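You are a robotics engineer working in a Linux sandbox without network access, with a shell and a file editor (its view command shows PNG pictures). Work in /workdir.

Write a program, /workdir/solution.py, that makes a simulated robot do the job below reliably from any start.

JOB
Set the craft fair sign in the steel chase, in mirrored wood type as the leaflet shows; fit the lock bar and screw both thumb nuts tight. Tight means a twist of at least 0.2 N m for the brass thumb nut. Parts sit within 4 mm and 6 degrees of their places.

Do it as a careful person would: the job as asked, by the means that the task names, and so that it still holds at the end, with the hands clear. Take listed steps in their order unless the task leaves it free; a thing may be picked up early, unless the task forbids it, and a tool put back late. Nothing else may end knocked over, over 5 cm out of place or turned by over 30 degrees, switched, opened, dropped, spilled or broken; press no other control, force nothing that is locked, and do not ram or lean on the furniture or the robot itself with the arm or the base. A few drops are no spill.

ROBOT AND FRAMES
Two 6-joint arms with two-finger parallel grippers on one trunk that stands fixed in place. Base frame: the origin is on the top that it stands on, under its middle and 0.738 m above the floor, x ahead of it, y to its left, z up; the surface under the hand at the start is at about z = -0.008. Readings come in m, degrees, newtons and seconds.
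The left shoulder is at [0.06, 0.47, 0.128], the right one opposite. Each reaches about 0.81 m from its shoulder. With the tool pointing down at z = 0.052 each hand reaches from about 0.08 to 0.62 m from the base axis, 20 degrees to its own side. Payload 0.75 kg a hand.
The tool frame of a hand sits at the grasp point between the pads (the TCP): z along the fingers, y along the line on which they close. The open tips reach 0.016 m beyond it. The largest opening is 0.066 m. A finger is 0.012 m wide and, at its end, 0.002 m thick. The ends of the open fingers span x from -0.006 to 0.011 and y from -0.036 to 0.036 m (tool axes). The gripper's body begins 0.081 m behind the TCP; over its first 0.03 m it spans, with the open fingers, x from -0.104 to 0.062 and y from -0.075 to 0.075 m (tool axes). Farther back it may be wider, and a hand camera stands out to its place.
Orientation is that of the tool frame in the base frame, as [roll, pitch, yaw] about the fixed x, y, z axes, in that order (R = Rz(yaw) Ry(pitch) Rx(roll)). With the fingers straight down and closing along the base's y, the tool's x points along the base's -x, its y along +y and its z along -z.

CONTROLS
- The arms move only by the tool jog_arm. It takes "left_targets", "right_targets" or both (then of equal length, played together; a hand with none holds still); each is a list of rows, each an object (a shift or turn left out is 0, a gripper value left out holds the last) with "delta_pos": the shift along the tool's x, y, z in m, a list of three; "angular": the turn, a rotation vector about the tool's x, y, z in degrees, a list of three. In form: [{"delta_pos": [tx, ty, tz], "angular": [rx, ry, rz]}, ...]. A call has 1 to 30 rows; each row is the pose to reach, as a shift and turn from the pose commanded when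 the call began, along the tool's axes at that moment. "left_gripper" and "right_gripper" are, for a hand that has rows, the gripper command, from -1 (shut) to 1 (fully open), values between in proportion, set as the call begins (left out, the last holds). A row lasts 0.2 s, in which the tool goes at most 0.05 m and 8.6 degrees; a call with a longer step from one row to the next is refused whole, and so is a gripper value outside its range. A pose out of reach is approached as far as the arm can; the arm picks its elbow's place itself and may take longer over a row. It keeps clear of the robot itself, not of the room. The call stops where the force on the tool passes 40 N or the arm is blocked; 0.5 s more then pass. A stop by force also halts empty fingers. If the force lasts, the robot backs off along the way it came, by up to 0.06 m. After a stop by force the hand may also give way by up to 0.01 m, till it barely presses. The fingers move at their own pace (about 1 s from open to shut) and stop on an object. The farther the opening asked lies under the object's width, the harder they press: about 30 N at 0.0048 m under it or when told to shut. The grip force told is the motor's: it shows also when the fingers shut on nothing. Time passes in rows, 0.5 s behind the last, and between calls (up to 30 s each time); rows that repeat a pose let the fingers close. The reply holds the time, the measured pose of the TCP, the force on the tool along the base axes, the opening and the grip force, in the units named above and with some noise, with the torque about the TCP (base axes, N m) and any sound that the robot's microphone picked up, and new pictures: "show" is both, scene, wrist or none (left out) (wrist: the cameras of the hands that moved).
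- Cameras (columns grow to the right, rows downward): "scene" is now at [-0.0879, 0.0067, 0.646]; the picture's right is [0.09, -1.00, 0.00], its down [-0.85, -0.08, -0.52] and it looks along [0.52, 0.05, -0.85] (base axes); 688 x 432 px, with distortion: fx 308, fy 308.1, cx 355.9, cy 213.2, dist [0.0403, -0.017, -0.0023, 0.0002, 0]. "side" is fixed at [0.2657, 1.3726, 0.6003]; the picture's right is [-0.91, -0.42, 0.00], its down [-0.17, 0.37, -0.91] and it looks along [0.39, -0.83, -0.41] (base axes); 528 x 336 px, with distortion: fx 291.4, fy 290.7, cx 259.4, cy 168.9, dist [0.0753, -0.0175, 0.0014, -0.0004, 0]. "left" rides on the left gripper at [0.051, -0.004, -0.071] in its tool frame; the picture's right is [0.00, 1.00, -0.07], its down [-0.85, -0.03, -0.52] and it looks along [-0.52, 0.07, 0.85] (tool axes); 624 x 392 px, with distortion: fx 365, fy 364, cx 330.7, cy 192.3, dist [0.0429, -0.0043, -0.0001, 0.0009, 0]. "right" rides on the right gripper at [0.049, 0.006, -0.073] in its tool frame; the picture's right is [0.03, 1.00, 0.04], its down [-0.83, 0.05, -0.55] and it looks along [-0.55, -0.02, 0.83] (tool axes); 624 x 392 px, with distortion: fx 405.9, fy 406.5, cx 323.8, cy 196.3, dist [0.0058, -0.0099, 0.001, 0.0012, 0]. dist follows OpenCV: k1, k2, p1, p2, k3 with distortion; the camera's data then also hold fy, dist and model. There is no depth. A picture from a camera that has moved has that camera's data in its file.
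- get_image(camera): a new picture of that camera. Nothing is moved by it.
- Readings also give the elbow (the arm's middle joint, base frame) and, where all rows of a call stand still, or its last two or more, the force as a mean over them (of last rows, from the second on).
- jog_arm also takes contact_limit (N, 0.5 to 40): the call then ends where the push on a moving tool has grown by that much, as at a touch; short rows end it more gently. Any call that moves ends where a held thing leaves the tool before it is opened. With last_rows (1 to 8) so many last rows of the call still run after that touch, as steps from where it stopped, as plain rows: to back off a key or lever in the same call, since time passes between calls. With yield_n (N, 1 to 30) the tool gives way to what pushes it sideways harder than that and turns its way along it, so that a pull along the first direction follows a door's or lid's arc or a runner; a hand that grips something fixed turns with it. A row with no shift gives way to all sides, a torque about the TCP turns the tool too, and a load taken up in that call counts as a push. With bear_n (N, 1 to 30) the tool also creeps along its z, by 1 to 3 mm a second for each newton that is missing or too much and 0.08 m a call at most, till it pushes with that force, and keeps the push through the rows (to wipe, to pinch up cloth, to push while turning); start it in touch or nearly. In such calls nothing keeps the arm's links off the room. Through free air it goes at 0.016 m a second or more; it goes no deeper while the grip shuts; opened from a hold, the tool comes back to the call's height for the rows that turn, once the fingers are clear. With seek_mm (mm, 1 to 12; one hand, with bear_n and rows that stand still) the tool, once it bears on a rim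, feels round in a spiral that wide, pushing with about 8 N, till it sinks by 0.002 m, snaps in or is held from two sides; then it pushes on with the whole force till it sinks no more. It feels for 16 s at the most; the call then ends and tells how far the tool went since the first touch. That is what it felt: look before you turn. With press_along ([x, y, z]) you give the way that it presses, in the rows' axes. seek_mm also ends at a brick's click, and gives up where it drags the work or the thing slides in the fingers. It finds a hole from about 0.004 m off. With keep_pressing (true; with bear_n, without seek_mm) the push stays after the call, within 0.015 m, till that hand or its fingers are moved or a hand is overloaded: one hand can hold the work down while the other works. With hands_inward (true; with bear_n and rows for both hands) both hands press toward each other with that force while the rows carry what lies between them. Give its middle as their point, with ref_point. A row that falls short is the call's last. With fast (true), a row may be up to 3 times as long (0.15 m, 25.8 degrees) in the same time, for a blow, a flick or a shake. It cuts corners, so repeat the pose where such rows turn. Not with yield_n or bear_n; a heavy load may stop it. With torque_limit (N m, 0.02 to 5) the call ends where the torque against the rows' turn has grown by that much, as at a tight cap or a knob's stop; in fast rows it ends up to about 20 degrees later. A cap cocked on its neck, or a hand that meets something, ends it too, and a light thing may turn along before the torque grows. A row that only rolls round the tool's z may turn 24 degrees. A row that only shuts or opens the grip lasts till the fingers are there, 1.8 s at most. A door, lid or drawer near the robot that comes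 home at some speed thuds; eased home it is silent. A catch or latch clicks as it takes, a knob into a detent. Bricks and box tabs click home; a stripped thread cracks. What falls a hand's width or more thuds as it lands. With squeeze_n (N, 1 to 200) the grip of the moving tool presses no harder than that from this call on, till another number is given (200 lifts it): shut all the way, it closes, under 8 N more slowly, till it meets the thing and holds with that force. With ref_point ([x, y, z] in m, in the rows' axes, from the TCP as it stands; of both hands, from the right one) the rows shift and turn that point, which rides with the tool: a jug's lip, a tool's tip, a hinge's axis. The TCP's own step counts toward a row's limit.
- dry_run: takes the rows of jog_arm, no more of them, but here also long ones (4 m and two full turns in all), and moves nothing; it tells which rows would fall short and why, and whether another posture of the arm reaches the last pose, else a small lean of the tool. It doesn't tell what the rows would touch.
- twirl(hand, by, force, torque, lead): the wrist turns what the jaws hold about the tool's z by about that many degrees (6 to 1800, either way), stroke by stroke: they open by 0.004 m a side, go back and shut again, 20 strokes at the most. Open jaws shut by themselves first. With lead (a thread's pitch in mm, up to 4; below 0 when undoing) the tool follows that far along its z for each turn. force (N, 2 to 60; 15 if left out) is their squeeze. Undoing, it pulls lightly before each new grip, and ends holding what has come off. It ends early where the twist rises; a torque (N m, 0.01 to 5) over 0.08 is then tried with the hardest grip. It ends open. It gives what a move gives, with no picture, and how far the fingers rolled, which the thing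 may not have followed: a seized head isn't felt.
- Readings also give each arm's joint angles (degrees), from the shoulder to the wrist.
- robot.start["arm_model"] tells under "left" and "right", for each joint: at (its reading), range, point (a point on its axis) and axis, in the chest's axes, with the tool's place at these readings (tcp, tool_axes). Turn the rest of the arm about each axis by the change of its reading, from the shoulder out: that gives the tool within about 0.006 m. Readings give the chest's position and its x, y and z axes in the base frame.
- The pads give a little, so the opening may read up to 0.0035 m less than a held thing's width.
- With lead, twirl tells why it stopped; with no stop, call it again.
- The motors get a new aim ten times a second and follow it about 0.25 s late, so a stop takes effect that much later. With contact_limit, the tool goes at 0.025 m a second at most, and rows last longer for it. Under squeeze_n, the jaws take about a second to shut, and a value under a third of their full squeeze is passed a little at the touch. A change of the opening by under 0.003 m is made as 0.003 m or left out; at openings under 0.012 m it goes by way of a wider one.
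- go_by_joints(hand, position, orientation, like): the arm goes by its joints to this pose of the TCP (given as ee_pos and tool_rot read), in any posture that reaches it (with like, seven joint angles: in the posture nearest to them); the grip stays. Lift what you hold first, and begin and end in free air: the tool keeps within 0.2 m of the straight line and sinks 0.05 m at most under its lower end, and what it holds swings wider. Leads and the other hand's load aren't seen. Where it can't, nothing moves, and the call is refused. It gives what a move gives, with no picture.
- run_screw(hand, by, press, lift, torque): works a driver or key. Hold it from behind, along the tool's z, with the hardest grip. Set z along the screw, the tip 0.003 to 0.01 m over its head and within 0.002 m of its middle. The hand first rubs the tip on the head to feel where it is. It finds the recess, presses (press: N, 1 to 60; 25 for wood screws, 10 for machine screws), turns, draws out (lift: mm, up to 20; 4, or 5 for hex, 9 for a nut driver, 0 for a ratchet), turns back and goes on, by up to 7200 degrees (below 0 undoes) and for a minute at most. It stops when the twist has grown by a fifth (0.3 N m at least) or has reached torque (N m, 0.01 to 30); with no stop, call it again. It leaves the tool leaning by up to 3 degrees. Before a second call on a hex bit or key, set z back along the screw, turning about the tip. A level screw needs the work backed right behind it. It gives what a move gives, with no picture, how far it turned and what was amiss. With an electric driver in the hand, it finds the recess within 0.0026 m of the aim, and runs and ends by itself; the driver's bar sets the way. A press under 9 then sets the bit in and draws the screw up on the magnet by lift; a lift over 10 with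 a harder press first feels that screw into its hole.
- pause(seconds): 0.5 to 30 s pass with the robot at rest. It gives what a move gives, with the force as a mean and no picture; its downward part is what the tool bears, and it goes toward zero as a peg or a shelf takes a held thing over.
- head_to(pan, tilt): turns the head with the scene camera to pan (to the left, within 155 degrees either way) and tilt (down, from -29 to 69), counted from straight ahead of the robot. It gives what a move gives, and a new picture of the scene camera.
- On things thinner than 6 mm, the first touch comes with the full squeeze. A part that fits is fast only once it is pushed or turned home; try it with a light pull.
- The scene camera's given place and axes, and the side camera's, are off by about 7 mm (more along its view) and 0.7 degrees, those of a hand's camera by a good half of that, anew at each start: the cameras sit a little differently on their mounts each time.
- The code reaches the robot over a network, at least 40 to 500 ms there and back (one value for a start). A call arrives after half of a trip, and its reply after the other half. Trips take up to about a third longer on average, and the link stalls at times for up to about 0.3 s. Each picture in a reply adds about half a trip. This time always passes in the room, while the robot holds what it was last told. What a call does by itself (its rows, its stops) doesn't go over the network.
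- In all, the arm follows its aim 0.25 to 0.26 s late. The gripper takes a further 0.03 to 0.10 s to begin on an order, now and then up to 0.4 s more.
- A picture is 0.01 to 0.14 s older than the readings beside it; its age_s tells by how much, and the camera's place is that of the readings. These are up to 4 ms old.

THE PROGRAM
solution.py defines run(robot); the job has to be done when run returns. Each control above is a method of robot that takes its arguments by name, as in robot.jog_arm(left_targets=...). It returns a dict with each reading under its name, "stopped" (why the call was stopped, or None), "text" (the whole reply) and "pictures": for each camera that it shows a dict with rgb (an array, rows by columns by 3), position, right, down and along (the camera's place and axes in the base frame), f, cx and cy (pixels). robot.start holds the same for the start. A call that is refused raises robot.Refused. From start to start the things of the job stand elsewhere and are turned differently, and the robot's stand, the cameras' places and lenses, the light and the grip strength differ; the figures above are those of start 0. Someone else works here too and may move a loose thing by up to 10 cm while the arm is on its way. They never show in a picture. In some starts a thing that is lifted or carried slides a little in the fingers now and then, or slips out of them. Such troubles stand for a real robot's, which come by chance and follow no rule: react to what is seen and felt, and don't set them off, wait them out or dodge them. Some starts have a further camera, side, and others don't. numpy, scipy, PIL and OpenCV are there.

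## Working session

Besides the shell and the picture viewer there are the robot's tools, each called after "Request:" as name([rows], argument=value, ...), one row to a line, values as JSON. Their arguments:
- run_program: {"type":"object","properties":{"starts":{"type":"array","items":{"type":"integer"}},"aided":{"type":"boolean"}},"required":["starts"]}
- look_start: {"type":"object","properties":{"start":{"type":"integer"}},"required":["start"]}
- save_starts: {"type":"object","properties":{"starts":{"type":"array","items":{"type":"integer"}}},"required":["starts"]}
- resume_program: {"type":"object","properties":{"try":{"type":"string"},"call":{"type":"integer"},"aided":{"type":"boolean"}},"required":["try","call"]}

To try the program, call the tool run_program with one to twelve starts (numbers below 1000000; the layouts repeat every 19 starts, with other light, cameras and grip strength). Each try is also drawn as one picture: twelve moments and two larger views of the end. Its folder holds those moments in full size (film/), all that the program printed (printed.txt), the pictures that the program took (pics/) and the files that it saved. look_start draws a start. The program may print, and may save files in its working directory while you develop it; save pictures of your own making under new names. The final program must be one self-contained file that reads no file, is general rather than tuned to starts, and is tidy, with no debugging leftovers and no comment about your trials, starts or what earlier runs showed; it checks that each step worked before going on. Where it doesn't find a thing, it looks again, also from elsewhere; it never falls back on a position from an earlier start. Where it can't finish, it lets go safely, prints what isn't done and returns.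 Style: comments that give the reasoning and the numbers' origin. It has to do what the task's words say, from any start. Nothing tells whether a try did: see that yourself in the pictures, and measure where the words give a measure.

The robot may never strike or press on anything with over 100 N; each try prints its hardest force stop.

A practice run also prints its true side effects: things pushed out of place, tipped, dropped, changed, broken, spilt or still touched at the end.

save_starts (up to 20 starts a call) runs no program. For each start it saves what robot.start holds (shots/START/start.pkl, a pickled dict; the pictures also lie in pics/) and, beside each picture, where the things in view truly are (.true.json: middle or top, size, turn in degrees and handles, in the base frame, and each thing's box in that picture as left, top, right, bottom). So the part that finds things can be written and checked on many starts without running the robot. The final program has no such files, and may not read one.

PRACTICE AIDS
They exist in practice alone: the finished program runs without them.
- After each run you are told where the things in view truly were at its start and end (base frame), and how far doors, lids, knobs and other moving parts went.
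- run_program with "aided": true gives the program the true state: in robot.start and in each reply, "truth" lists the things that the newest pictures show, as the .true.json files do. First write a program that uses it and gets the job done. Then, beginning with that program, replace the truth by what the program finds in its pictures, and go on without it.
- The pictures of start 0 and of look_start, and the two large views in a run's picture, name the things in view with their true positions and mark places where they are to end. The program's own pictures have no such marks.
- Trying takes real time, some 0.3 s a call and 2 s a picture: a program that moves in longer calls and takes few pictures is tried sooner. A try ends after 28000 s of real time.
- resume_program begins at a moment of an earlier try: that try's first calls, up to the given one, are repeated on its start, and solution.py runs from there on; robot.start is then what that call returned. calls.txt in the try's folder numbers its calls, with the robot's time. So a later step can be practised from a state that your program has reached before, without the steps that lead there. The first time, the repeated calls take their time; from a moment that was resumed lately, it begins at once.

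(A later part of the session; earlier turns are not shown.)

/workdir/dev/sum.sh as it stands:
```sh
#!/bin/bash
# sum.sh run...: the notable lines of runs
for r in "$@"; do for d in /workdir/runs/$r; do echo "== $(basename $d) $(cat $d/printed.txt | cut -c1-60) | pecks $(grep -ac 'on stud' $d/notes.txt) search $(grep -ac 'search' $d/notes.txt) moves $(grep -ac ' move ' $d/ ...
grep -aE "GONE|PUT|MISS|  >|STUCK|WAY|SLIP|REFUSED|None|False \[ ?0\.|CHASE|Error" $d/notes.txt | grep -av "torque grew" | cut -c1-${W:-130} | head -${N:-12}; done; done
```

Request:
run_program(starts=[1013,1014,1015,1016,1018,1019,1020,1021,1022,1023,1024,1025])

```text
start 1013: the program ran to its end; ended at 1510 s after 650 calls; force stops 0; side effects: none; picture: runs/038_start1013/film.png
truly, at the start (base frame, m): steel type chase middle [0.329, 0.096, 0.027], turned -93.0 degrees; letter r block middle [0.295, -0.231, 0.022], turned 12.0 degrees; letter i block middle [0.197, 0.501, 0.022], turned 80.0 degrees; letter a block middle [0.241, -0.319, 0.022], turned 53.0 degrees; letter f block middle [0.361, 0.499, 0.022], turned -91.0 degrees; flower block middle [0.348, -0.228, 0.022], turned 149.0 degrees; letter t block middle [0.189, 0.306, 0.022], turned -36.0 degrees; letter f block middle [0.314, 0.468, 0.022], turned 82.0 degrees; letter a block middle [0.251, 0.412, 0.022], turned -145.0 degrees; letter r block middle [0.163, -0.202, 0.012], turned -126.0 degrees; letter c block middle [0.378, -0.295, 0.022], turned 44.0 degrees; lock bar middle [0.226, 0.097, 0.017], turned 93.0 degrees; brass thumb nut middle [0.436, -0.073, 0.019], turned -91.0 degrees; brass thumb nut middle [0.463, 0.095, 0.019], turned 165.0 degrees; blue work board middle [0.361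, 0.101, 0.005], turned -88.0 degrees; typesetting leaflet middle [0.654, 0.087, 0.132], turned -91.0 degrees
truly, at the end (base frame, m): steel type chase middle [0.329, 0.097, 0.027], turned -93.0 degrees; letter r block middle [0.34, 0.206, 0.032], turned -93.0 degrees; letter i block middle [0.338, 0.186, 0.032], turned -93.0 degrees; letter a block middle [0.33, 0.041, 0.032], turned -93.0 degrees; letter f block middle [0.332, 0.066, 0.032], turned -93.0 degrees; flower block middle [0.334, 0.114, 0.032], turned 87.0 degrees; letter t block middle [0.333, 0.087, 0.032], turned -93.0 degrees; letter f block middle [0.336, 0.141, 0.032], turned -93.0 degrees; letter a block middle [0.337, 0.165, 0.032], turned -93.0 degrees; letter r block middle [0.329, 0.013, 0.032], turned -93.0 degrees; letter c block middle [0.327, -0.012, 0.032], turned -93.0 degrees; lock bar middle [0.304, 0.098, 0.026], turned 87.0 degrees; brass thumb nut middle [0.296, -0.065, 0.039], turned 40.0 degrees; brass thumb nut middle [0.314, 0.261, 0.039], turned 135.0 degrees; purple t-shirt middle [0.352, -0.464, 0.031], its own corners (two of the hem, then the upper outer ends) [[0.265, -0.475, 0.0], [0.339, -0.459, 0.0], [0.402, -0.561, 0.0], [0.291, -0.39, 0.0]], the middle of its top edge [0.441, -0.487, 0.001], 21% lying open; blue work board middle [0.361, 0.101, 0.005], turned -88.0 degrees
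The sign is set, the lock bar is on and both thumb nuts are tight.

start 1014: the program ran to its end; ended at 1383 s after 579 calls; force stops 0; side effects: none; picture: runs/038_start1014/film.png
truly, at the start (base frame, m): steel type chase middle [0.295, 0.036, 0.022], turned -92.0 degrees; letter r block middle [0.292, -0.238, 0.017], turned -112.0 degrees; letter i block middle [0.298, 0.421, 0.017], turned 105.0 degrees; letter a block middle [0.401, -0.216, 0.017], turned -112.0 degrees; letter f block middle [0.41, 0.352, 0.017], turned -82.0 degrees; flower block middle [0.259, 0.447, 0.017], turned -69.0 degrees; letter t block middle [0.225, 0.383, 0.017], turned 46.0 degrees; letter f block middle [0.154, -0.06, 0.011], turned -91.0 degrees; letter a block middle [0.29, -0.356, 0.017], turned -85.0 degrees; letter r block middle [0.361, -0.326, 0.017], turned -106.0 degrees; letter c block middle [0.298, 0.301, 0.017], turned 88.0 degrees; lock bar middle [0.213, 0.041, 0.011], turned 92.0 degrees; brass thumb nut middle [0.416, -0.084, 0.013], turned 40.0 degrees; brass thumb nut middle [0.466, 0.125, 0.013], turned -126.0 degrees; blue work board middle [0.339, 0.035, 0.0], turned -92.0 degrees; typesetting leaflet middle [0.636, 0.024, 0.126], turned -92.0 degrees
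truly, at the end (base frame, m): steel type chase middle [0.295, 0.037, 0.022], turned -92.0 degrees; letter r block middle [0.302, 0.148, 0.026], turned -92.0 degrees; letter i block middle [0.301, 0.128, 0.026], turned 88.0 degrees; letter a block middle [0.301, 0.107, 0.026], turned -92.0 degrees; letter f block middle [0.298, 0.006, 0.026], turned -92.0 degrees; flower block middle [0.299, 0.055, 0.026], turned -92.0 degrees; letter t block middle [0.298, 0.028, 0.026], turned -92.0 degrees; letter f block middle [0.3, 0.082, 0.026], turned -92.0 degrees; letter a block middle [0.297, -0.019, 0.026], turned -92.0 degrees; letter r block middle [0.296, -0.047, 0.026], turned -92.0 degrees; letter c block middle [0.296, -0.075, 0.026], turned -92.0 degrees; lock bar middle [0.27, 0.038, 0.021], turned 88.0 degrees; brass thumb nut middle [0.265, -0.128, 0.034], turned -161.0 degrees; brass thumb nut middle [0.275, 0.203, 0.034], turned -135.0 degrees; purple t-shirt middle [0.297, -0.503, 0.026], its own corners (two of the hem, then the upper outer ends) [[0.21, -0.509, -0.005], [0.284, -0.497, -0.005], [0.34, -0.604, -0.005], [0.24, -0.426, -0.005]], the middle of its top edge [0.384, -0.532, -0.005], 21% lying open
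The sign is set, the lock bar is on and both thumb nuts are tight.

start 1015: the program ran to its end; ended at 1491 s after 593 calls; force stops 0; side effects: none; picture: runs/038_start1015/film.png
truly, at the start (base frame, m): steel type chase middle [0.327, 0.098, 0.024], turned -80.0 degrees; letter r block middle [0.296, -0.289, 0.019], turned 30.0 degrees; letter i block middle [0.311, 0.464, 0.019], turned 122.0 degrees; letter a block middle [0.387, -0.253, 0.019], turned -33.0 degrees; letter f block middle [0.403, 0.388, 0.019], turned 134.0 degrees; flower block middle [0.211, -0.247, 0.019], turned -52.0 degrees; letter t block middle [0.234, 0.495, 0.019], turned 80.0 degrees; letter f block middle [0.395, -0.185, 0.019], turned 74.0 degrees; letter a block middle [0.228, 0.317, 0.019], turned 59.0 degrees; letter r block middle [0.273, -0.223, 0.019], turned 30.0 degrees; letter c block middle [0.262, 0.377, 0.019], turned 28.0 degrees; lock bar middle [0.238, 0.082, 0.013], turned 94.0 degrees; brass thumb nut middle [0.402, 0.159, 0.015], turned -52.0 degrees; brass thumb nut middle [0.474, -0.062, 0.015], turned 122.0 degrees; blue work board middle [0.359, 0.092, 0.001], turned -89.0 degrees; typesetting leaflet middle [0.668, 0.068, 0.128], turned -91.0 degrees
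truly, at the end (base frame, m): steel type chase middle [0.327, 0.098, 0.024], turned -80.0 degrees; letter r block middle [0.346, 0.013, 0.029], turned -79.0 degrees; letter i block middle [0.314, 0.191, 0.029], turned 101.0 degrees; letter a block middle [0.341, 0.041, 0.029], turned -79.0 degrees; letter f block middle [0.322, 0.144, 0.029], turned -79.0 degrees; flower block middle [0.327, 0.117, 0.029], turned -79.0 degrees; letter t block middle [0.332, 0.089, 0.029], turned -79.0 degrees; letter f block middle [0.336, 0.067, 0.029], turned -79.0 degrees; letter a block middle [0.318, 0.169, 0.029], turned -79.0 degrees; letter r block middle [0.31, 0.211, 0.029], turned -80.0 degrees; letter c block middle [0.351, -0.013, 0.029], turned -80.0 degrees; lock bar middle [0.302, 0.094, 0.023], turned 100.0 degrees; brass thumb nut middle [0.271, 0.261, 0.037], turned 4.0 degrees; brass thumb nut middle [0.332, -0.075, 0.037], turned -14.0 degrees; purple t-shirt middle [0.347, -0.474, 0.028], its own corners (two of the hem, then the upper outer ends) [[0.26, -0.484, -0.003], [0.334, -0.469, -0.003], [0.396, -0.572, -0.004], [0.287, -0.4, -0.004]], the middle of its top edge [0.436, -0.498, -0.003], 21% lying open; blue work board middle [0.359, 0.092, 0.001], turned -89.0 degrees
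The sign is set, the lock bar is on and both thumb nuts are tight.

start 1016: the program ran to its end; ended at 1270 s after 550 calls; force stops 0; side effects: none; picture: runs/038_start1016/film.png
truly, at the start (base frame, m): steel type chase middle [0.312, 0.051, 0.024], turned -93.0 degrees; letter r block middle [0.373, -0.331, 0.02], turned 65.0 degrees; letter i block middle [0.267, 0.473, 0.02], turned -125.0 degrees; letter a block middle [0.193, -0.328, 0.02], turned 32.0 degrees; letter f block middle [0.347, 0.364, 0.02], turned -69.0 degrees; flower block middle [0.357, 0.46, 0.02], turned -43.0 degrees; letter t block middle [0.281, 0.333, 0.02], turned -42.0 degrees; letter f block middle [0.337, -0.237, 0.02], turned -32.0 degrees; letter a block middle [0.402, -0.265, 0.02], turned -165.0 degrees; letter r block middle [0.228, -0.172, 0.02], turned -78.0 degrees; letter c block middle [0.226, 0.384, 0.02], turned -85.0 degrees; lock bar middle [0.222, 0.081, 0.014], turned 94.0 degrees; brass thumb nut middle [0.458, 0.175, 0.016], turned -93.0 degrees; brass thumb nut middle [0.386, -0.05, 0.016], turned -139.0 degrees; blue work board middle [0.356, 0.049, 0.003], turned -93.0 degrees; typesetting leaflet middle [0.656, 0.023, 0.129], turned -92.0 degrees
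truly, at the end (base frame, m): steel type chase middle [0.312, 0.051, 0.024], turned -93.0 degrees; letter r block middle [0.312, -0.033, 0.029], turned -93.0 degrees; letter i block middle [0.321, 0.14, 0.029], turned -93.0 degrees; letter a block middle [0.314, -0.004, 0.029], turned -93.0 degrees; letter f block middle [0.318, 0.095, 0.029], turned -93.0 degrees; flower block middle [0.317, 0.069, 0.029], turned 87.0 degrees; letter t block middle [0.316, 0.042, 0.029], turned -93.0 degrees; letter f block middle [0.315, 0.021, 0.029], turned -93.0 degrees; letter a block middle [0.32, 0.119, 0.029], turned -93.0 degrees; letter r block middle [0.322, 0.16, 0.029], turned -93.0 degrees; letter c block middle [0.311, -0.058, 0.029], turned -93.0 degrees; lock bar middle [0.288, 0.052, 0.024], turned 87.0 degrees; brass thumb nut middle [0.297, 0.214, 0.037], turned 55.0 degrees; brass thumb nut middle [0.28, -0.109, 0.037], turned 125.0 degrees; purple t-shirt middle [0.302, -0.513, 0.029], its own corners (two of the hem, then the upper outer ends) [[0.215, -0.517, -0.002], [0.289, -0.507, -0.002], [0.344, -0.614, -0.002], [0.247, -0.435, -0.002]], the middle of its top edge [0.389, -0.542, -0.002], 21% lying open; yellow round brick middle [0.282, 0.448, -0.18], turned 90.0 degrees
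The sign is set, the lock bar is on and both thumb nuts are tight.

start 1018: the program ran to its end; ended at 1634 s after 657 calls; force stops 0; side effects: none; picture: runs/038_start1018/film.png
truly, at the start (base frame, m): steel type chase middle [0.328, 0.039, 0.023], turned -96.0 degrees; letter r block middle [0.339, -0.314, 0.018], turned 142.0 degrees; letter i block middle [0.303, 0.457, 0.018], turned 32.0 degrees; letter a block middle [0.194, -0.262, 0.018], turned -173.0 degrees; letter f block middle [0.532, 0.269, 0.018], turned 41.0 degrees; flower block middle [0.196, -0.365, 0.018], turned -106.0 degrees; letter t block middle [0.163, 0.25, 0.006], turned 21.0 degrees; letter f block middle [0.231, -0.311, 0.018], turned 19.0 degrees; letter a block middle [0.365, 0.272, 0.018], turned 30.0 degrees; letter r block middle [0.314, -0.361, 0.018], turned 7.0 degrees; letter c block middle [0.273, 0.277, 0.018], turned 170.0 degrees; lock bar middle [0.249, 0.029, 0.013], turned 83.0 degrees; brass thumb nut middle [0.481, -0.067, 0.015], turned -167.0 degrees; brass thumb nut middle [0.43, 0.073, 0.015], turned 57.0 degrees; blue work board middle [0.371, 0.035, 0.001], turned -96.0 degrees; typesetting leaflet middle [0.686, 0.079, 0.128], turned -99.0 degrees
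truly, at the end (base frame, m): steel type chase middle [0.328, 0.039, 0.023], turned -96.0 degrees; letter r block middle [0.343, 0.15, 0.028], turned -96.0 degrees; letter i block middle [0.341, 0.129, 0.028], turned 84.0 degrees; letter a block middle [0.326, -0.018, 0.028], turned -96.0 degrees; letter f block middle [0.336, 0.084, 0.028], turned -96.0 degrees; flower block middle [0.333, 0.057, 0.028], turned 84.0 degrees; letter t block middle [0.331, 0.03, 0.028], turned -96.0 degrees; letter f block middle [0.329, 0.007, 0.028], turned -96.0 degrees; letter a block middle [0.338, 0.108, 0.028], turned -96.0 degrees; letter r block middle [0.323, -0.046, 0.028], turned -96.0 degrees; letter c block middle [0.321, -0.072, 0.028], turned -96.0 degrees; lock bar middle [0.303, 0.042, 0.023], turned 84.0 degrees; brass thumb nut middle [0.287, -0.122, 0.036], turned -85.0 degrees; brass thumb nut middle [0.319, 0.206, 0.036], turned 124.0 degrees; purple t-shirt middle [0.282, -0.527, 0.028], its own corners (two of the hem, then the upper outer ends) [[0.194, -0.526, -0.003], [0.269, -0.521, -0.003], [0.317, -0.631, -0.004], [0.231, -0.446, -0.004]], the middle of its top edge [0.366, -0.563, -0.003], 21% lying open
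The sign is set, the lock bar is on and both thumb nuts are tight.

start 1019: the program ran to its end; ended at 1502 s after 628 calls; force stops 0; side effects: none; picture: runs/038_start1019/film.png
truly, at the start (base frame, m): steel type chase middle [0.321, 0.029, 0.025], turned -93.0 degrees; letter r block middle [0.384, -0.285, 0.021], turned 126.0 degrees; letter i block middle [0.292, 0.392, 0.021], turned 136.0 degrees; letter a block middle [0.146, -0.143, 0.012], turned 59.0 degrees; letter f block middle [0.363, 0.422, 0.021], turned -171.0 degrees; flower block middle [0.324, -0.239, 0.021], turned 5.0 degrees; letter t block middle [0.195, 0.321, 0.021], turned 133.0 degrees; letter f block middle [0.236, -0.276, 0.021], turned -111.0 degrees; letter a block middle [0.156, 0.257, 0.009], turned -70.0 degrees; letter r block middle [0.215, -0.319, 0.021], turned 145.0 degrees; letter c block middle [0.299, 0.297, 0.021], turned 175.0 degrees; lock bar middle [0.232, 0.047, 0.015], turned 94.0 degrees; brass thumb nut middle [0.467, -0.058, 0.017], turned 144.0 degrees; brass thumb nut middle [0.452, 0.07, 0.017], turned 51.0 degrees; blue work board middle [0.353, 0.05, 0.004], turned -92.0 degrees; typesetting leaflet middle [0.648, 0.042, 0.13], turned -91.0 degrees
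truly, at the end (base frame, m): steel type chase middle [0.321, 0.029, 0.025], turned -93.0 degrees; letter r block middle [0.33, 0.138, 0.03], turned -93.0 degrees; letter i block middle [0.329, 0.118, 0.03], turned 87.0 degrees; letter a block middle [0.323, -0.027, 0.03], turned -93.0 degrees; letter f block middle [0.327, 0.073, 0.03], turned -93.0 degrees; flower block middle [0.326, 0.047, 0.03], turned 87.0 degrees; letter t block middle [0.325, 0.02, 0.03], turned -93.0 degrees; letter f block middle [0.324, -0.002, 0.03], turned -93.0 degrees; letter a block middle [0.328, 0.097, 0.03], turned -93.0 degrees; letter r block middle [0.322, -0.054, 0.03], turned -93.0 degrees; letter c block middle [0.32, -0.081, 0.03], turned -93.0 degrees; lock bar middle [0.296, 0.03, 0.025], turned 87.0 degrees; brass thumb nut middle [0.29, -0.132, 0.038], turned -163.0 degrees; brass thumb nut middle [0.304, 0.193, 0.038], turned -16.0 degrees; purple t-shirt middle [0.308, -0.513, 0.03], its own corners (two of the hem, then the upper outer ends) [[0.221, -0.519, -0.001], [0.295, -0.508, -0.001], [0.351, -0.614, -0.001], [0.251, -0.437, -0.001]], the middle of its top edge [0.395, -0.542, 0.0], 21% lying open; yellow round brick middle [0.276, 0.447, -0.178], turned 91.0 degrees
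The sign is set, the lock bar is on and both thumb nuts are tight.

start 1020: the program ran to its end; ended at 1403 s after 578 calls; force stops 0; side effects: none; picture: runs/038_start1020/film.png
truly, at the start (base frame, m): steel type chase middle [0.286, 0.115, 0.025], turned -91.0 degrees; letter r block middle [0.383, -0.156, 0.02], turned -123.0 degrees; letter i block middle [0.267, 0.494, 0.02], turned 153.0 degrees; letter a block middle [0.181, -0.254, 0.02], turned -141.0 degrees; letter f block middle [0.423, 0.313, 0.02], turned -94.0 degrees; flower block middle [0.253, 0.341, 0.02], turned -70.0 degrees; letter t block middle [0.147, 0.293, 0.008], turned 146.0 degrees; letter f block middle [0.376, -0.21, 0.02], turned -107.0 degrees; letter a block middle [0.286, 0.433, 0.02], turned -139.0 degrees; letter r block middle [0.184, -0.154, 0.02], turned 130.0 degrees; letter c block middle [0.267, -0.108, 0.02], turned 123.0 degrees; lock bar middle [0.211, 0.094, 0.015], turned 91.0 degrees; brass thumb nut middle [0.378, 0.06, 0.017], turned 95.0 degrees; brass thumb nut middle [0.398, 0.145, 0.017], turned 84.0 degrees; blue work board middle [0.346, 0.095, 0.003], turned -90.0 degrees; typesetting leaflet middle [0.632, 0.098, 0.129], turned -90.0 degrees
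truly, at the end (base frame, m): steel type chase middle [0.286, 0.115, 0.025], turned -91.0 degrees; letter r block middle [0.291, 0.228, 0.03], turned -91.0 degrees; letter i block middle [0.291, 0.207, 0.03], turned 89.0 degrees; letter a block middle [0.289, 0.057, 0.03], turned -91.0 degrees; letter f block middle [0.291, 0.16, 0.03], turned -91.0 degrees; flower block middle [0.29, 0.133, 0.03], turned -91.0 degrees; letter t block middle [0.29, 0.105, 0.03], turned -91.0 degrees; letter f block middle [0.29, 0.083, 0.03], turned -91.0 degrees; letter a block middle [0.291, 0.186, 0.03], turned -91.0 degrees; letter r block middle [0.289, 0.029, 0.03], turned -91.0 degrees; letter c block middle [0.289, 0.002, 0.03], turned -91.0 degrees; lock bar middle [0.26, 0.115, 0.024], turned 89.0 degrees; brass thumb nut middle [0.258, -0.054, 0.038], turned 36.0 degrees; brass thumb nut middle [0.263, 0.284, 0.038], turned -99.0 degrees; purple t-shirt middle [0.322, -0.469, 0.029], its own corners (two of the hem, then the upper outer ends) [[0.235, -0.478, -0.002], [0.309, -0.464, -0.002], [0.369, -0.568, -0.002], [0.263, -0.395, -0.002]], the middle of its top edge [0.41, -0.495, -0.002], 21% lying open; blue work board middle [0.346, 0.095, 0.003], turned -90.0 degrees
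The sign is set, the lock bar is on and both thumb nuts are tight.

start 1021: the program ran to its end; ended at 1588 s after 673 calls; force stops 0; side effects: none; picture: runs/038_start1021/film.png
truly, at the start (base frame, m): steel type chase middle [0.32, 0.204, 0.026], turned -85.0 degrees; letter r block middle [0.177, 0.591, 0.021], turned -33.0 degrees; letter i block middle [0.257, 0.446, 0.021], turned -149.0 degrees; letter a block middle [0.41, -0.169, 0.021], turned -132.0 degrees; letter f block middle [0.289, 0.527, 0.021], turned -56.0 degrees; flower block middle [0.294, -0.201, 0.021], turned -111.0 degrees; letter t block middle [0.214, 0.525, 0.021], turned 28.0 degrees; letter f block middle [0.167, -0.198, 0.009], turned -15.0 degrees; letter a block middle [0.229, 0.58, 0.021], turned -12.0 degrees; letter r block middle [0.221, -0.181, 0.021], turned -21.0 degrees; letter c block middle [0.41, -0.018, 0.021], turned 38.0 degrees; lock bar middle [0.227, 0.192, 0.016], turned 88.0 degrees; brass thumb nut middle [0.431, 0.255, 0.018], turned -174.0 degrees; brass thumb nut middle [0.435, 0.077, 0.018], turned -172.0 degrees; purple t-shirt middle [0.34, -0.361, 0.03], its own corners (two of the hem, then the upper outer ends) [[0.253, -0.372, -0.001], [0.326, -0.356, -0.001], [0.389, -0.459, -0.001], [0.278, -0.288, -0.001]], the middle of its top edge [0.428, -0.384, 0.0], 21% lying open; blue work board middle [0.35, 0.203, 0.004], turned -88.0 degrees
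truly, at the end (base frame, m): steel type chase middle [0.32, 0.204, 0.026], turned -86.0 degrees; letter r block middle [0.315, 0.317, 0.031], turned -86.0 degrees; letter i block middle [0.317, 0.296, 0.031], turned -86.0 degrees; letter a block middle [0.329, 0.147, 0.031], turned -86.0 degrees; letter f block middle [0.321, 0.25, 0.031], turned -86.0 degrees; flower block middle [0.323, 0.223, 0.031], turned 94.0 degrees; letter t block middle [0.325, 0.195, 0.031], turned -86.0 degrees; letter f block middle [0.327, 0.173, 0.031], turned -86.0 degrees; letter a block middle [0.319, 0.275, 0.031], turned -86.0 degrees; letter r block middle [0.331, 0.119, 0.031], turned -86.0 degrees; letter c block middle [0.333, 0.091, 0.031], turned -86.0 degrees; lock bar middle [0.295, 0.201, 0.026], turned 94.0 degrees; brass thumb nut middle [0.282, 0.369, 0.039], turned -147.0 degrees; brass thumb nut middle [0.308, 0.034, 0.039], turned 34.0 degrees; purple t-shirt middle [0.34, -0.361, 0.03], its own corners (two of the hem, then the upper outer ends) [[0.253, -0.372, -0.001], [0.326, -0.356, -0.001], [0.389, -0.459, -0.001], [0.278, -0.288, -0.001]], the middle of its top edge [0.428, -0.384, 0.0], 21% lying open; blue work board middle [0.35, 0.203, 0.004], turned -88.0 degrees
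The sign is set, the lock bar is on and both thumb nuts are tight.

start 1022: the program ran to its end; ended at 1691 s after 670 calls; force stops 0; side effects: none; picture: runs/038_start1022/film.png
truly, at the start (base frame, m): steel type chase middle [0.327, 0.199, 0.026], turned -89.0 degrees; letter r block middle [0.178, -0.186, 0.01], turned 105.0 degrees; letter i block middle [0.183, 0.595, 0.016], turned -61.0 degrees; letter a block middle [0.274, 0.579, 0.022], turned -46.0 degrees; letter f block middle [0.331, 0.458, 0.022], turned 157.0 degrees; flower block middle [0.376, -0.034, 0.022], turned -146.0 degrees; letter t block middle [0.366, 0.59, 0.022], turned 95.0 degrees; letter f block middle [0.368, -0.204, 0.022], turned 24.0 degrees; letter a block middle [0.227, 0.516, 0.022], turned 9.0 degrees; letter r block middle [0.283, -0.256, 0.012], turned 39.0 degrees; letter c block middle [0.334, -0.136, 0.022], turned -86.0 degrees; lock bar middle [0.236, 0.198, 0.016], turned 92.0 degrees; brass thumb nut middle [0.509, 0.36, 0.018], turned 115.0 degrees; brass thumb nut middle [0.477, 0.235, 0.018], turned -116.0 degrees; purple t-shirt middle [0.352, -0.365, 0.031], its own corners (two of the hem, then the upper outer ends) [[0.265, -0.375, 0.0], [0.339, -0.36, 0.0], [0.4, -0.463, 0.0], [0.292, -0.291, 0.0]], the middle of its top edge [0.441, -0.389, 0.0], 21% lying open; blue work board middle [0.371, 0.2, 0.005], turned -89.0 degrees
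truly, at the end (base frame, m): steel type chase middle [0.327, 0.199, 0.026], turned -89.0 degrees; letter r block middle [0.329, 0.31, 0.031], turned -89.0 degrees; letter i block middle [0.33, 0.29, 0.031], turned 91.0 degrees; letter a block middle [0.331, 0.144, 0.031], turned -89.0 degrees; letter f block middle [0.33, 0.244, 0.031], turned -89.0 degrees; flower block middle [0.331, 0.218, 0.031], turned 91.0 degrees; letter t block middle [0.331, 0.19, 0.031], turned -89.0 degrees; letter f block middle [0.331, 0.169, 0.031], turned -89.0 degrees; letter a block middle [0.33, 0.269, 0.031], turned -89.0 degrees; letter r block middle [0.332, 0.116, 0.031], turned -89.0 degrees; letter c block middle [0.332, 0.09, 0.031], turned -89.0 degrees; lock bar middle [0.302, 0.199, 0.026], turned 91.0 degrees; brass thumb nut middle [0.3, 0.363, 0.039], turned -159.0 degrees; brass thumb nut middle [0.304, 0.035, 0.039], turned 101.0 degrees; purple t-shirt middle [0.352, -0.365, 0.031], its own corners (two of the hem, then the upper outer ends) [[0.265, -0.375, 0.0], [0.339, -0.36, 0.0], [0.4, -0.463, 0.0], [0.292, -0.291, 0.0]], the middle of its top edge [0.441, -0.389, 0.0], 21% lying open; blue work board middle [0.371, 0.2, 0.005], turned -89.0 degrees
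The sign is set, the lock bar is on and both thumb nuts are tight.

start 1023: the program ran to its end; ended at 1431 s after 583 calls; force stops 0; side effects: none; picture: runs/038_start1023/film.png
truly, at the start (base frame, m): steel type chase middle [0.322, 0.145, 0.027], turned -95.0 degrees; letter r block middle [0.285, 0.362, 0.023], turned 115.0 degrees; letter i block middle [0.22, 0.422, 0.023], turned -34.0 degrees; letter a block middle [0.272, -0.164, 0.023], turned 159.0 degrees; letter f block middle [0.435, 0.456, 0.023], turned 110.0 degrees; flower block middle [0.39, -0.131, 0.023], turned 72.0 degrees; letter t block middle [0.273, -0.238, 0.023], turned -118.0 degrees; letter f block middle [0.35, -0.248, 0.023], turned -121.0 degrees; letter a block middle [0.34, 0.531, 0.023], turned 38.0 degrees; letter r block middle [0.154, -0.065, 0.013], turned -133.0 degrees; letter c block middle [0.227, 0.512, 0.023], turned 147.0 degrees; lock bar middle [0.231, 0.136, 0.017], turned 85.0 degrees; brass thumb nut middle [0.427, 0.184, 0.019], turned 76.0 degrees; brass thumb nut middle [0.456, -0.023, 0.019], turned -151.0 degrees; blue work board middle [0.353, 0.144, 0.006], turned -92.0 degrees; purple t-shirt middle [0.31, -0.419, 0.032], its own corners (two of the hem, then the upper outer ends) [[0.222, -0.425, 0.001], [0.297, -0.413, 0.001], [0.353, -0.519, 0.001], [0.253, -0.342, 0.001]], the middle of its top edge [0.397, -0.447, 0.002], 21% lying open
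truly, at the end (base frame, m): steel type chase middle [0.321, 0.145, 0.027], turned -95.0 degrees; letter r block middle [0.334, 0.251, 0.032], turned -95.0 degrees; letter i block middle [0.332, 0.232, 0.032], turned 85.0 degrees; letter a block middle [0.321, 0.091, 0.032], turned -95.0 degrees; letter f block middle [0.329, 0.188, 0.032], turned -95.0 degrees; flower block middle [0.327, 0.162, 0.032], turned 85.0 degrees; letter t block middle [0.324, 0.136, 0.032], turned -95.0 degrees; letter f block middle [0.323, 0.115, 0.032], turned -95.0 degrees; letter a block middle [0.331, 0.212, 0.032], turned -95.0 degrees; letter r block middle [0.318, 0.064, 0.032], turned -95.0 degrees; letter c block middle [0.317, 0.037, 0.032], turned -95.0 degrees; lock bar middle [0.298, 0.147, 0.027], turned 85.0 degrees; brass thumb nut middle [0.31, 0.305, 0.04], turned 113.0 degrees; brass thumb nut middle [0.285, -0.012, 0.04], turned 13.0 degrees; purple t-shirt middle [0.31, -0.419, 0.032], its own corners (two of the hem, then the upper outer ends) [[0.222, -0.425, 0.001], [0.297, -0.413, 0.001], [0.353, -0.519, 0.001], [0.253, -0.342, 0.001]], the middle of its top edge [0.397, -0.447, 0.002], 21% lying open; blue work board middle [0.353, 0.144, 0.006], turned -92.0 degrees
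The sign is set, the lock bar is on and both thumb nuts are tight.

start 1024: the program ran to its end; ended at 1666 s after 644 calls; force stops 0; side effects: none; picture: runs/038_start1024/film.png
truly, at the start (base frame, m): steel type chase middle [0.354, 0.076, 0.019], turned -92.0 degrees; letter r block middle [0.233, 0.44, 0.014], turned 107.0 degrees; letter i block middle [0.355, 0.424, 0.014], turned 83.0 degrees; letter a block middle [0.265, -0.209, 0.014], turned 64.0 degrees; letter f block middle [0.321, 0.304, 0.014], turned -129.0 degrees; flower block middle [0.23, -0.279, 0.014], turned -22.0 degrees; letter t block middle [0.465, 0.304, 0.014], turned 58.0 degrees; letter f block middle [0.368, -0.336, 0.014], turned -108.0 degrees; letter a block middle [0.243, 0.37, 0.014], turned 105.0 degrees; letter r block middle [0.195, -0.139, 0.014], turned -40.0 degrees; letter c block middle [0.279, -0.306, 0.014], turned -80.0 degrees; lock bar middle [0.233, 0.077, 0.009], turned 90.0 degrees; brass thumb nut middle [0.483, -0.028, 0.011], turned -57.0 degrees; brass thumb nut middle [0.472, 0.257, 0.011], turned -162.0 degrees; blue work board middle [0.368, 0.074, -0.003], turned -91.0 degrees; typesetting leaflet middle [0.658, 0.138, 0.123], turned -91.0 degrees
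truly, at the end (base frame, m): steel type chase middle [0.355, 0.075, 0.019], turned -92.0 degrees; letter r block middle [0.364, 0.19, 0.024], turned -92.0 degrees; letter i block middle [0.363, 0.169, 0.024], turned 88.0 degrees; letter a block middle [0.357, 0.017, 0.024], turned -92.0 degrees; letter f block middle [0.361, 0.122, 0.024], turned -92.0 degrees; flower block middle [0.36, 0.094, 0.024], turned -92.0 degrees; letter t block middle [0.358, 0.066, 0.024], turned -92.0 degrees; letter f block middle [0.358, 0.043, 0.024], turned -92.0 degrees; letter a block middle [0.362, 0.147, 0.024], turned -92.0 degrees; letter r block middle [0.355, -0.012, 0.024], turned -93.0 degrees; letter c block middle [0.354, -0.041, 0.024], turned -92.0 degrees; lock bar middle [0.329, 0.076, 0.019], turned 87.0 degrees; brass thumb nut middle [0.322, -0.094, 0.032], turned -149.0 degrees; brass thumb nut middle [0.336, 0.247, 0.032], turned 161.0 degrees; purple t-shirt middle [0.329, -0.489, 0.023], its own corners (two of the hem, then the upper outer ends) [[0.242, -0.496, -0.008], [0.316, -0.484, -0.008], [0.374, -0.589, -0.008], [0.272, -0.413, -0.008]], the middle of its top edge [0.417, -0.517, -0.008], 21% lying open; blue work board middle [0.368, 0.074, -0.003], turned -91.0 degrees
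The sign is set, the lock bar is on and both thumb nuts are tight.

start 1025: the program ran to its end; ended at 1425 s after 556 calls; force stops 0; side effects: none; picture: runs/038_start1025/film.png
truly, at the start (base frame, m): steel type chase middle [0.32, 0.082, 0.024], turned -87.0 degrees; letter r block middle [0.369, -0.314, 0.019], turned -24.0 degrees; letter i block middle [0.214, 0.395, 0.019], turned 88.0 degrees; letter a block middle [0.28, -0.23, 0.019], turned 118.0 degrees; letter f block middle [0.404, 0.4, 0.019], turned 51.0 degrees; flower block middle [0.452, -0.254, 0.019], turned 79.0 degrees; letter t block middle [0.313, -0.153, 0.019], turned -154.0 degrees; letter f block middle [0.291, 0.3, 0.019], turned 75.0 degrees; letter a block middle [0.381, -0.153, 0.019], turned -101.0 degrees; letter r block middle [0.228, 0.3, 0.019], turned -66.0 degrees; letter c block middle [0.287, 0.353, 0.019], turned 108.0 degrees; lock bar middle [0.234, 0.067, 0.013], turned 96.0 degrees; brass thumb nut middle [0.386, 0.312, 0.015], turned -55.0 degrees; brass thumb nut middle [0.405, 0.163, 0.015], turned 107.0 degrees; blue work board middle [0.364, 0.084, 0.001], turned -87.0 degrees; typesetting leaflet middle [0.678, 0.103, 0.128], turned -88.0 degrees
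truly, at the end (base frame, m): steel type chase middle [0.32, 0.082, 0.024], turned -87.0 degrees; letter r block middle [0.329, -0.004, 0.029], turned -88.0 degrees; letter i block middle [0.32, 0.177, 0.029], turned -87.0 degrees; letter a block middle [0.327, 0.025, 0.029], turned -87.0 degrees; letter f block middle [0.326, 0.05, 0.029], turned -87.0 degrees; flower block middle [0.324, 0.102, 0.029], turned 93.0 degrees; letter t block middle [0.325, 0.073, 0.029], turned -87.0 degrees; letter f block middle [0.322, 0.129, 0.029], turned -87.0 degrees; letter a block middle [0.321, 0.155, 0.029], turned -87.0 degrees; letter r block middle [0.32, 0.198, 0.029], turned -87.0 degrees; letter c block middle [0.33, -0.033, 0.029], turned -87.0 degrees; lock bar middle [0.295, 0.082, 0.023], turned 93.0 degrees; brass thumb nut middle [0.287, 0.253, 0.037], turned -82.0 degrees; brass thumb nut middle [0.302, -0.09, 0.037], turned -104.0 degrees; purple t-shirt middle [0.372, -0.485, 0.028], its own corners (two of the hem, then the upper outer ends) [[0.285, -0.499, -0.003], [0.359, -0.481, -0.003], [0.424, -0.582, -0.004], [0.309, -0.414, -0.004]], the middle of its top edge [0.461, -0.506, -0.003], 21% lying open; blue work board middle [0.364, 0.084, 0.001], turned -87.0 degrees
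The sign is set, the lock bar is on and both thumb nuts are tight.
```

```bash
cd /workdir; N=8 dev/sum.sh '038_*' | sed 's/The sign is set.*are  //' | cut -c1-260; grep -ah "bar felt" runs/038_*/notes.txt | awk '{printf "%s ", $5}'; echo; grep -ah "bar colour" runs/038_*/notes.txt | awk '{printf "%.2f ", $5}'; echo; grep -ah "survey" runs/038_*/notes.txt; grep -ah "end:" runs/038_*/notes.txt
```

```text
== 038_start1013 | pecks 5 search 8 moves 17 strokes 20 | / 0.02 0.02 0.08 0.19 0.30 0.29 0.44 / 0.05 0.03 0.00 0.06 0.13 0.10 0.20 0.23 0.28 0.29 0.40 0.45 
97   MISSED
101   GONE
== 038_start1014 | pecks 4 search 1 moves 19 strokes 18 | / 0.14 0.12 0.18 0.21 0.21 0.37 0.41 0.48 / 0.01 0.00 0.04 0.17 0.28 0.28 0.43 
47   MISSED
51   GONE
== 038_start1015 | pecks 3 search 2 moves 18 strokes 18 | / 0.33 0.38 0.44 / / 0.24 0.21 0.28 0.32 0.42 
181   PUT AWAY [34.5]
244   PUT AWAY [34.5]
== 038_start1016 | pecks 4 search 0 moves 16 strokes 16 | / 0.11 0.18 0.25 0.22 0.36 0.32 0.43 / 0.01 0.25 0.25 0.39 0.41 0.41 0.45 
== 038_start1018 | pecks 4 search 10 moves 19 strokes 15 | / 0.11 0.13 0.03 0.11 0.16 0.28 0.34 0.43 / / 0.12 0.08 -0.02 0.03 0.15 0.21 0.26 0.29 0.36 0.39 0.33 0.30 0.10 0.19 0.31 0.35 0.39 0.36 0.36 0.35 0.33 0.35 0.41 0.40 0.31 0.30 0.24 0.36 0.37 0.38 0.34
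85   GONE
== 038_start1019 | pecks 3 search 7 moves 25 strokes 14 | / 0.11 0.29 0.29 0.34 0.42 / / 0.11 0.30 0.31 0.32 0.44 
46   GONE
87   PUT AWAY [32.800000000000004]
236   placed False [ 0.28  0.05 -4.62 -2.1  12.95 -0.  ]
== 038_start1020 | pecks 3 search 0 moves 13 strokes 18 | / 0.11 0.11 0.24 0.26 0.28 0.35 0.38 0.29 0.26 0.28 0.14 0.24 0.32 0.33 0.28 0.27 0.28 0.20 0.26 0.36 0.48 / 0.13 0.17 0.09 0.12 0.05 0.04 0.01 0.18 0.21 0.30 0.26 0.30 0.28 0.25 0.14 0.23 0.30 0.32 0.3
== 038_start1021 | pecks 5 search 0 moves 20 strokes 16 | / 0.27 0.25 0.33 0.37 0.34 0.28 0.10 0.23 0.28 0.37 0.27 0.33 0.33 0.12 0.22 0.34 0.36 0.39 0.31 0.32 0.17 0.22 0.31 0.39 0.30 0.32 / 0.25 0.28 0.32 0.35 0.28 0.21 0.06 0.18 0.26 0.30 0.30 0.25 0.25 0.0
== 038_start1022 | pecks 3 search 21 moves 18 strokes 13 | / 0.30 0.27 0.30 0.18 0.25 0.24 0.20 0.16 0.14 0.26 0.33 0.41 0.41 0.45 / 0.28 0.33 0.29 0.29 0.31 0.32 0.27 0.25 0.24 0.26 0.35 0.40 0.41 0.37 0.36 0.17 0.27 0.39 0.40 0.37 0.36 0.30 0.18 0.26 0.34 0.
137   held None None
== 038_start1023 | pecks 3 search 4 moves 19 strokes 14 | / 0.16 0.18 0.10 0.09 0.08 0.16 0.24 0.30 0.31 0.32 0.35 0.40 0.41 0.41 0.39 0.25 0.38 0.37 0.49 / / 0.21 0.14 0.14 0.00 0.15 0.31 0.21 0.36 0.38 0.43 
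45   GONE
221   placed False [ 0.   -0.   -0.62  0.4   1.46  0.  ]
== 038_start1024 | pecks 3 search 7 moves 24 strokes 16 | / 0.11 0.13 0.13 0.08 0.17 0.24 0.29 0.28 0.39 0.48 / / / / 0.14 0.19 0.15 0.15 0.08 0.02 0.17 0.23 0.31 0.29 0.33 0.39 0.49 
99   GONE
489   > jog_arm stopped in row 26 (right hand): the held thing left the tool; the commanded pose is now the measured one
489   PUT AWAY [0.0]
== 038_start1025 | pecks 3 search 1 moves 17 strokes 18 | / 0.17 0.31 0.37 0.37 0.46 / / 0.28 0.29 0.24 0.29 0.17 0.16 0.07 0.11 0.25 0.31 0.42 
155   GONE
0.38 0.15 0.22 0.41 0.53 0.71 0.37 0.57 0.20 0.41 -0.08 0.21 0.32 0.47 0.08 0.74 0.43 0.23 0.23 0.30 0.42 1.02 0.57 0.95 
-1.58 -1.36 -1.28 -1.08 -1.48 -1.09 -1.11 -1.30 -1.21 -1.17 -1.50 -1.07 -1.45 -1.10 -0.58 -0.99 -0.94 -1.22 -1.14 -1.25 -1.53 -1.28 -1.34 -1.22 
44 survey 1.00 AFRFC*ITAR 2 1
42 survey 1.02 *ITCFRRFAA 2 1
42 survey 1.05 FCIFTARAR* 2 1
44 survey 0.99 FFC*TIRRAA 2 1
69 survey 1.01 ICARAFR*TF 2 1
44 survey 1.00 IFCFAR*TRA 2 1
44 survey 1.04 AR*FICFTAR 2 1
42 survey 1.03 IA*TRFRCAF 2 1
90 survey 1.01 IRF*CAATFR 2 1
42 survey 0.98 IRFCF*TAAR 2 1
42 survey 1.05 IRAFAF*CTR 2 1
44 survey 1.05 FRAFCAI*TR 2 1
650 end: sim 1509.60 real 1717.11 cpu 72.37
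579 end: sim 1382.60 real 1527.10 cpu 45.28
593 end: sim 1490.90 real 1576.56 cpu 51.85
550 end: sim 1269.50 real 1418.56 cpu 44.92
657 end: sim 1634.40 real 1923.43 cpu 111.09
628 end: sim 1502.00 real 1560.77 cpu 69.45
578 end: sim 1402.80 real 1737.34 cpu 49.55
673 end: sim 1588.40 real 1911.61 cpu 44.97
670 end: sim 1691.40 real 1930.09 cpu 111.11
583 end: sim 1431.00 real 1646.22 cpu 67.31
644 end: sim 1666.00 real 1824.86 cpu 63.60
556 end: sim 1425.10 real 1576.96 cpu 50.03
```

```bash
cd /workdir && s(){ echo "== $1"; awk -v a=$2 -v b=$3 '$1>=a && $1<=b' runs/038_start$1/notes.txt | cut -c1-150; }; s 1015 166 182; s 1015 229 245; s 1019 73 88; s 1019 215 245; s 1023 205 228; s 1022 125 146; s 1013 88 104;  s 1014 42 56; grep -a "bar colour" runs/038_start1021/notes.txt
```

```text
== 1015
167   chase [-0.08 -0.14  0.03] 0.81 185
167   placed True [-0.3  -0.99 -0.   -0.    0.    0.36]
167   off 5 [-0.55 -0.35 -0.    0.24] [-0.69 -0.96 -0.    0.59] [-0.35 -0.8  -0.    0.33]
167 move letter F [  29. -278.   12.] 0 right True [-23. -24.   9.] tilt 10 10
172   down [ 0.72 -0.82  0.99]
173   shut -1.1 [ 0.92 -1.12  0.69] 32.6
177   held [-1.44  0.03  1.84 -0.66  1.06 -0.34] 0.66
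177   chase [ 0.28  0.06 -0.  ] 0.75 137
181   low [-2.95 -3.02  8.05]
181   PUT AWAY [34.5]
== 1015
231   chase [0.11 0.18 0.05] 0.79 111
231   placed True [-0.31 -0.52 -0.   -0.    0.    0.22]
231   off 8 [-0.76 -1.15  0.    0.32] [-0.76 -0.79 -0.    0.43] [-0.6  -0.63 -0.    0.17]
231 move letter C [-89. 287.  12.] 0 left True [ -11. -105.    9.] tilt 0 0
236   down [-1.03  0.62  0.14]
238   shut -1.1 [-0.18 -0.92  0.59] 32.7
241   held [-0.4  -0.27  1.36  0.59  0.04  1.06] 0.78
241   chase [-0.11  0.06  0.01] 0.73 63
244   low [-3.11 -0.59  5.75]
244   PUT AWAY [34.5]
== 1019
73   home [-0.13 -0.72 -0.15] [1.4, -6.0, 10.2]
76   chase [-0.04  0.25  0.02] 0.78 98
76   placed True [-0.61 -1.16 -0.    0.   -0.   -0.43]
76   off 0 [-0.52 -1.42 -0.    0.45]
76 move letter I [-71. 340.  11.] 0 left True [-25.  68.   9.] tilt 0 0
80   down [-1.36  1.03 -0.76]
82   shut -1.1 [ 0.8  -0.7  -1.04] 31.8
85   held [ 0.13 -1.68 -2.48  4.62  1.44  2.39] 0.86
85   chase [-0.1  -0.19  0.04] 0.81 85
87   low [-3.2  -5.04  6.66]
87   PUT AWAY [32.800000000000004]
== 1019
216 search [-234. -228.    0.]
216   unread [-150. -217.   17.] [ 0.13 -0.99 -0.  ] 0.47 0.00 2
216   unread [-150. -215.   17.] [-0.13  0.99  0.  ] 0.48 0.00 2
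216   unread [-145. -222.   11.] [-0.  0. -1.] 0.96 0.00 2
216   unread [-145. -222.   11.] [-0.  0. -1.] 0.96 0.00 2
216   unread [ -64. -195.   11.] [-0.  0. -1.] 0.48 0.00 2
216   unread [ -64. -195.   11.] [-0.  0. -1.] 0.48 0.00 2
222   unread [-144. -223.   11.] [-0.  0. -1.] 0.89 0.00 3
222   unread [-144. -223.   11.] [-0.  0. -1.] 0.89 0.00 3
222 move letter A [-144. -223.   11.] 180 right False [-138. -233.   22.] tilt 38 39
224 move letter A [-145. -223.   10.] 180 right False [-129. -221.   19.] tilt 38 38
228   down [ 0.74 -0.76 -0.26]
229   shut -1.1 [ 0.85 -0.88 -0.47] 32.3
232   held [-0.7  -0.07 -1.06 -1.36  0.37 -1.36] 0.94
236   placed False [ 0.28  0.05 -4.62 -2.1  12.95 -0.  ]
239 search [ -92. -218.    0.]
241 search [-132. -226.    0.]
241   unread [-133. -222.   14.] [ 0.99  0.13 -0.  ] 0.89 -0.04 2
241   unread [-135. -222.   14.] [-0.99 -0.13  0.  ] 0.89 0.00 2
241   unread [-132. -224.   17.] [ 0.99  0.1  -0.  ] 0.56 -0.04 2
241   unread [-135. -224.   17.] [-0.99 -0.1   0.  ] 0.56 0.00 2
241   unread [-132. -221.   11.] [ 0.  0. -1.] 0.46 0.00 2
241   unread [-132. -221.   11.] [ 0.  0. -1.] 0.46 0.00 2
== 1023
207 move letter R [-192. -215.   -1.] 92 left False [ 62. -61.  14.] tilt 0 0
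213   down [-0.32 -0.98 -0.  ]
214   shut -1.0 [-0.53 -0.99  0.72] 33.1
217   held [ 0.12 -0.05 -1.16  0.28 -0.81 -0.08] 0.95
221   placed False [ 0.   -0.   -0.62  0.4   1.46  0.  ]
223 search [ 50. -58.   0.]
225 search [100. -56.   0.]
225   unread [ 53. -59.  13.] [-0.99  0.12  0.  ] 0.84 0.00 2
225   unread [ 56. -60.  13.] [ 0.99 -0.12 -0.  ] 0.84 0.00 2
225   unread [ 35. -53.  13.] [-0.99  0.13  0.  ] 0.53 0.00 2
225   unread [ 37. -53.  13.] [ 0.99 -0.13 -0.  ] 0.53 -0.03 2
225   unread [ 35. -44.  17.] [0.23 0.97 0.  ] 0.47 0.00 2
225   unread [ 34. -47.  17.] [-0.23 -0.97 -0.  ] 0.47 0.00 2
225   unread [ 30. -63.  17.] [ 0.01 -1.    0.  ] 0.46 0.00 2
225   unread [ 30. -60.  17.] [-0.01  1.    0.  ] 0.46 0.00 2
225   unread [ 57. -60.  11.] [-0.  0. -1.] 0.55 0.00 2
225   unread [ 57. -60.  11.] [-0.  0. -1.] 0.55 0.00 2
225   unread [ 31. -52.  11.] [-0.  0. -1.] 0.49 0.00 2
225   unread [ 31. -52.  11.] [-0.  0. -1.] 0.49 0.00 2
== 1022
128 move letter I [-182.  398.    5.] 29 left False [-66. 326.   0.] tilt 15 25
132   down [-1.09 -1.08  0.07]
134   shut -0.9 [-0.23  0.7  -0.14] 27.2
137   held None None
141   placed True [-1.36 -0.65  0.   -0.    0.    0.06]
141 move letter I [-68. 325.  11.] 0 left True [-39.  90.   9.] tilt 0 0
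145   down [-0.38 -0.99  0.31]
146   shut -1.1 [-0.67 -0.78 -0.39] 26.9
== 1013
88   low [-4.14 -3.17  1.09]
89   home [-0.69 -0.75  2.1 ] [-9.4, 3.1, 1.2]
92   chase [0.1  0.03 0.06] 0.89 86
92   placed True [-0.44 -0.34 -0.    0.   -0.   -0.  ]
92   off 0 [-0.39 -0.42 -0.    0.07]
92 move letter I [-152.  404.   11.] 0 left False [-81. 237.   0.] tilt 13 13
96   down [-0.07  0.47  0.21]
97   shut -13.2 [-1.17  1.03 -0.19] 26.0
97   MISSED
99 move letter I [-152.  404.   11.] 0 left False [-81. 237.   0.] tilt 13 13
101   GONE
103 search [-144.  402.    0.]
103 move letter I [-135.  350.   11.] 0 left False [-81. 237.   0.] tilt 0 0
== 1014
42 mount [ 5.79 -3.31 -5.23 -0.29  0.03  0.47] 1.00 0.05
42 survey 1.02 *ITCFRRFAA 2 1
42 move letter R [ -39. -274.   11.] 0 right False [ 37. -44.   0.] tilt 0 0
46   down [-0.03 -0.72 -0.35]
47   shut -26.9 [-0.44 -0.54 -0.46] 25.4
47   MISSED
49 move letter R [ -39. -274.   11.] 0 right False [ 37. -44.   0.] tilt 0 0
51   GONE
53 search [ -40. -274.    0.]
53 move letter R [  41. -288.   11.] 0 right False [ 37. -44.   0.] tilt 0 0
326   bar colour 0.86 -0.5825473
337   bar colour 0.92 -0.9913632
```

```bash
cd /workdir && grep -ah "  low" runs/02[5678]_*/notes.txt runs/03[268]_*/notes.txt | tr -d '[]' | awk '{print int($5+10)-10}' | sort -n | uniq -c | tr '\n' ';'; echo; python3 dev/jlog.py 038_start1015 177 181; python3 dev/jlog.py 038_start1019 85 87; python3 dev/jlog.py 036_start1017 206 210;  python3 dev/jlog.py 038_start1015 241 244
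```

```text
      5 -1;     88 0;    283 1;    156 2;     10 3;      2 4;      2 5;      1 6;      1 7;      1 8;
177 r 1 dc [-0.28 -0.62 -0.27 -0.08  0.24] dq [ 0.02  0.32 -1.67 -0.15  1.07] lead [-0.02 -0.32  1.67  0.15 -1.07] dp [0.7 0.6 5.5]
178 r 6 dc [ 0.41 -1.06  2.81 -0.37 -1.33] dq [ 0.36 -0.54  3.43 -0.27 -1.81] lead [ 0.03 -0.84  1.05  0.05 -0.59] dp [ -4.2  -1.7 -12.9]
179 r 1 dc [-0.36  1.97  0.62  0.34 -0.34] dq [-0.27 -0.03  1.54  0.34 -0.92] lead [-0.07  1.17  0.14  0.05 -0.01] dp [ 0.6 -2.1 -7.7]
180 r 1 dc [ 0.36  0.16 -1.48 -0.34  0.84] dq [ 0.15  0.63 -1.5  -0.35  1.08] lead [ 0.15  0.7   0.15  0.06 -0.24] dp [-0.1  0.5  1.3]
181 r 10 dc [-0.15 -2.36  6.    0.38 -5.43] dq [ 0.04 -0.35  3.98  0.18 -4.14] lead [-0.04 -1.31  2.17  0.26 -1.54] dp [  0.    1.8 -17.1]
85 l 1 dc [-0.46 -0.85  0.39  0.24  0.06] dq [ 0.04  0.01 -0.03 -0.06  0.1 ] lead [-0.04 -0.01  0.03  0.06 -0.1 ] dp [-0.2  0.1  0.1]
86 l 6 dc [-0.37  4.97 -3.26  2.89  2.85] dq [-0.25  3.91 -2.39  2.98  2.28] lead [-0.15  1.09 -0.84 -0.02  0.47] dp [ -5.3  -6.2 -18.1]
87 l 11 dc [ 0.15  1.84  2.92 -0.27 -4.43] dq [-0.05  1.56  1.68  0.01 -3.52] lead [ 0.05  1.38  0.39 -0.29 -0.44] dp [  1.2  -0.6 -20.7]
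206 r 1 dc [-0.13 -0.03 -1.25 -0.23  0.9 ] dq [-0.01  0.09 -1.03 -0.05  0.81] lead [ 0.01 -0.09  1.03  0.05 -0.81] dp [0.3 0.2 4.6]
207 r 6 dc [ 1.12  2.88 -1.8  -2.89  2.38] dq [ 0.86  1.89 -0.71 -2.82  1.45] lead [ 0.28  0.91 -0.06 -0.02  0.11] dp [ -2.1  -4.  -19. ]
208 r 1 dc [-0.28 -0.91  0.06  0.63  0.27] dq [ 0.12 -0.01  0.04  0.37  0.32] lead [-0.12  0.01 -0.04  0.23  0.06] dp [-2.9  0.  -0.4]
209 r 1 dc [ 0.12 -0.01  0.04 -0.71 -0.54] dq [-0.02  0.08 -0.47 -0.39  0.13] lead [ 0.02 -0.08  0.47 -0.09 -0.61] dp [1.8 0.2 1.8]
210 r 12 dc [-0.02 -1.27  5.7   0.54 -5.09] dq [-0.03 -0.34  4.77  0.15 -4.72] lead [ 0.03 -1.01  1.4   0.3  -0.98] dp [  0.4   0.5 -21.2]
241 l 1 dc [-0.22 -1.51  1.34  0.17 -0.86] dq [ 0.02  0.26  0.22 -0.01 -0.17] lead [-0.02 -0.26 -0.22  0.01  0.17] dp [-0.3  0.2 -3.7]
242 l 4 dc [ 0.8   1.95  1.32 -0.55 -2.08] dq [ 0.57  0.46  1.66 -0.39 -2.39] lead [ 0.21  1.23 -0.56 -0.16  0.48] dp [ -2.4  -4.2 -13.3]
243 l 13 dc [-0.79 -4.2   6.87  0.16 -4.65] dq [-0.06 -2.4   6.3  -0.05 -4.43] lead [-0.52 -0.58  0.01  0.05  0.26] dp [-2.   4.7 -9.3]
244 l 7 dc [ 0.28  2.95 -0.57 -0.05 -1.21] dq [-0.05  0.57  0.68  0.01 -1.57] lead [-0.18  1.8  -1.24 -0.01  0.62] dp [ 1.5 -1.6 -9.2]
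```

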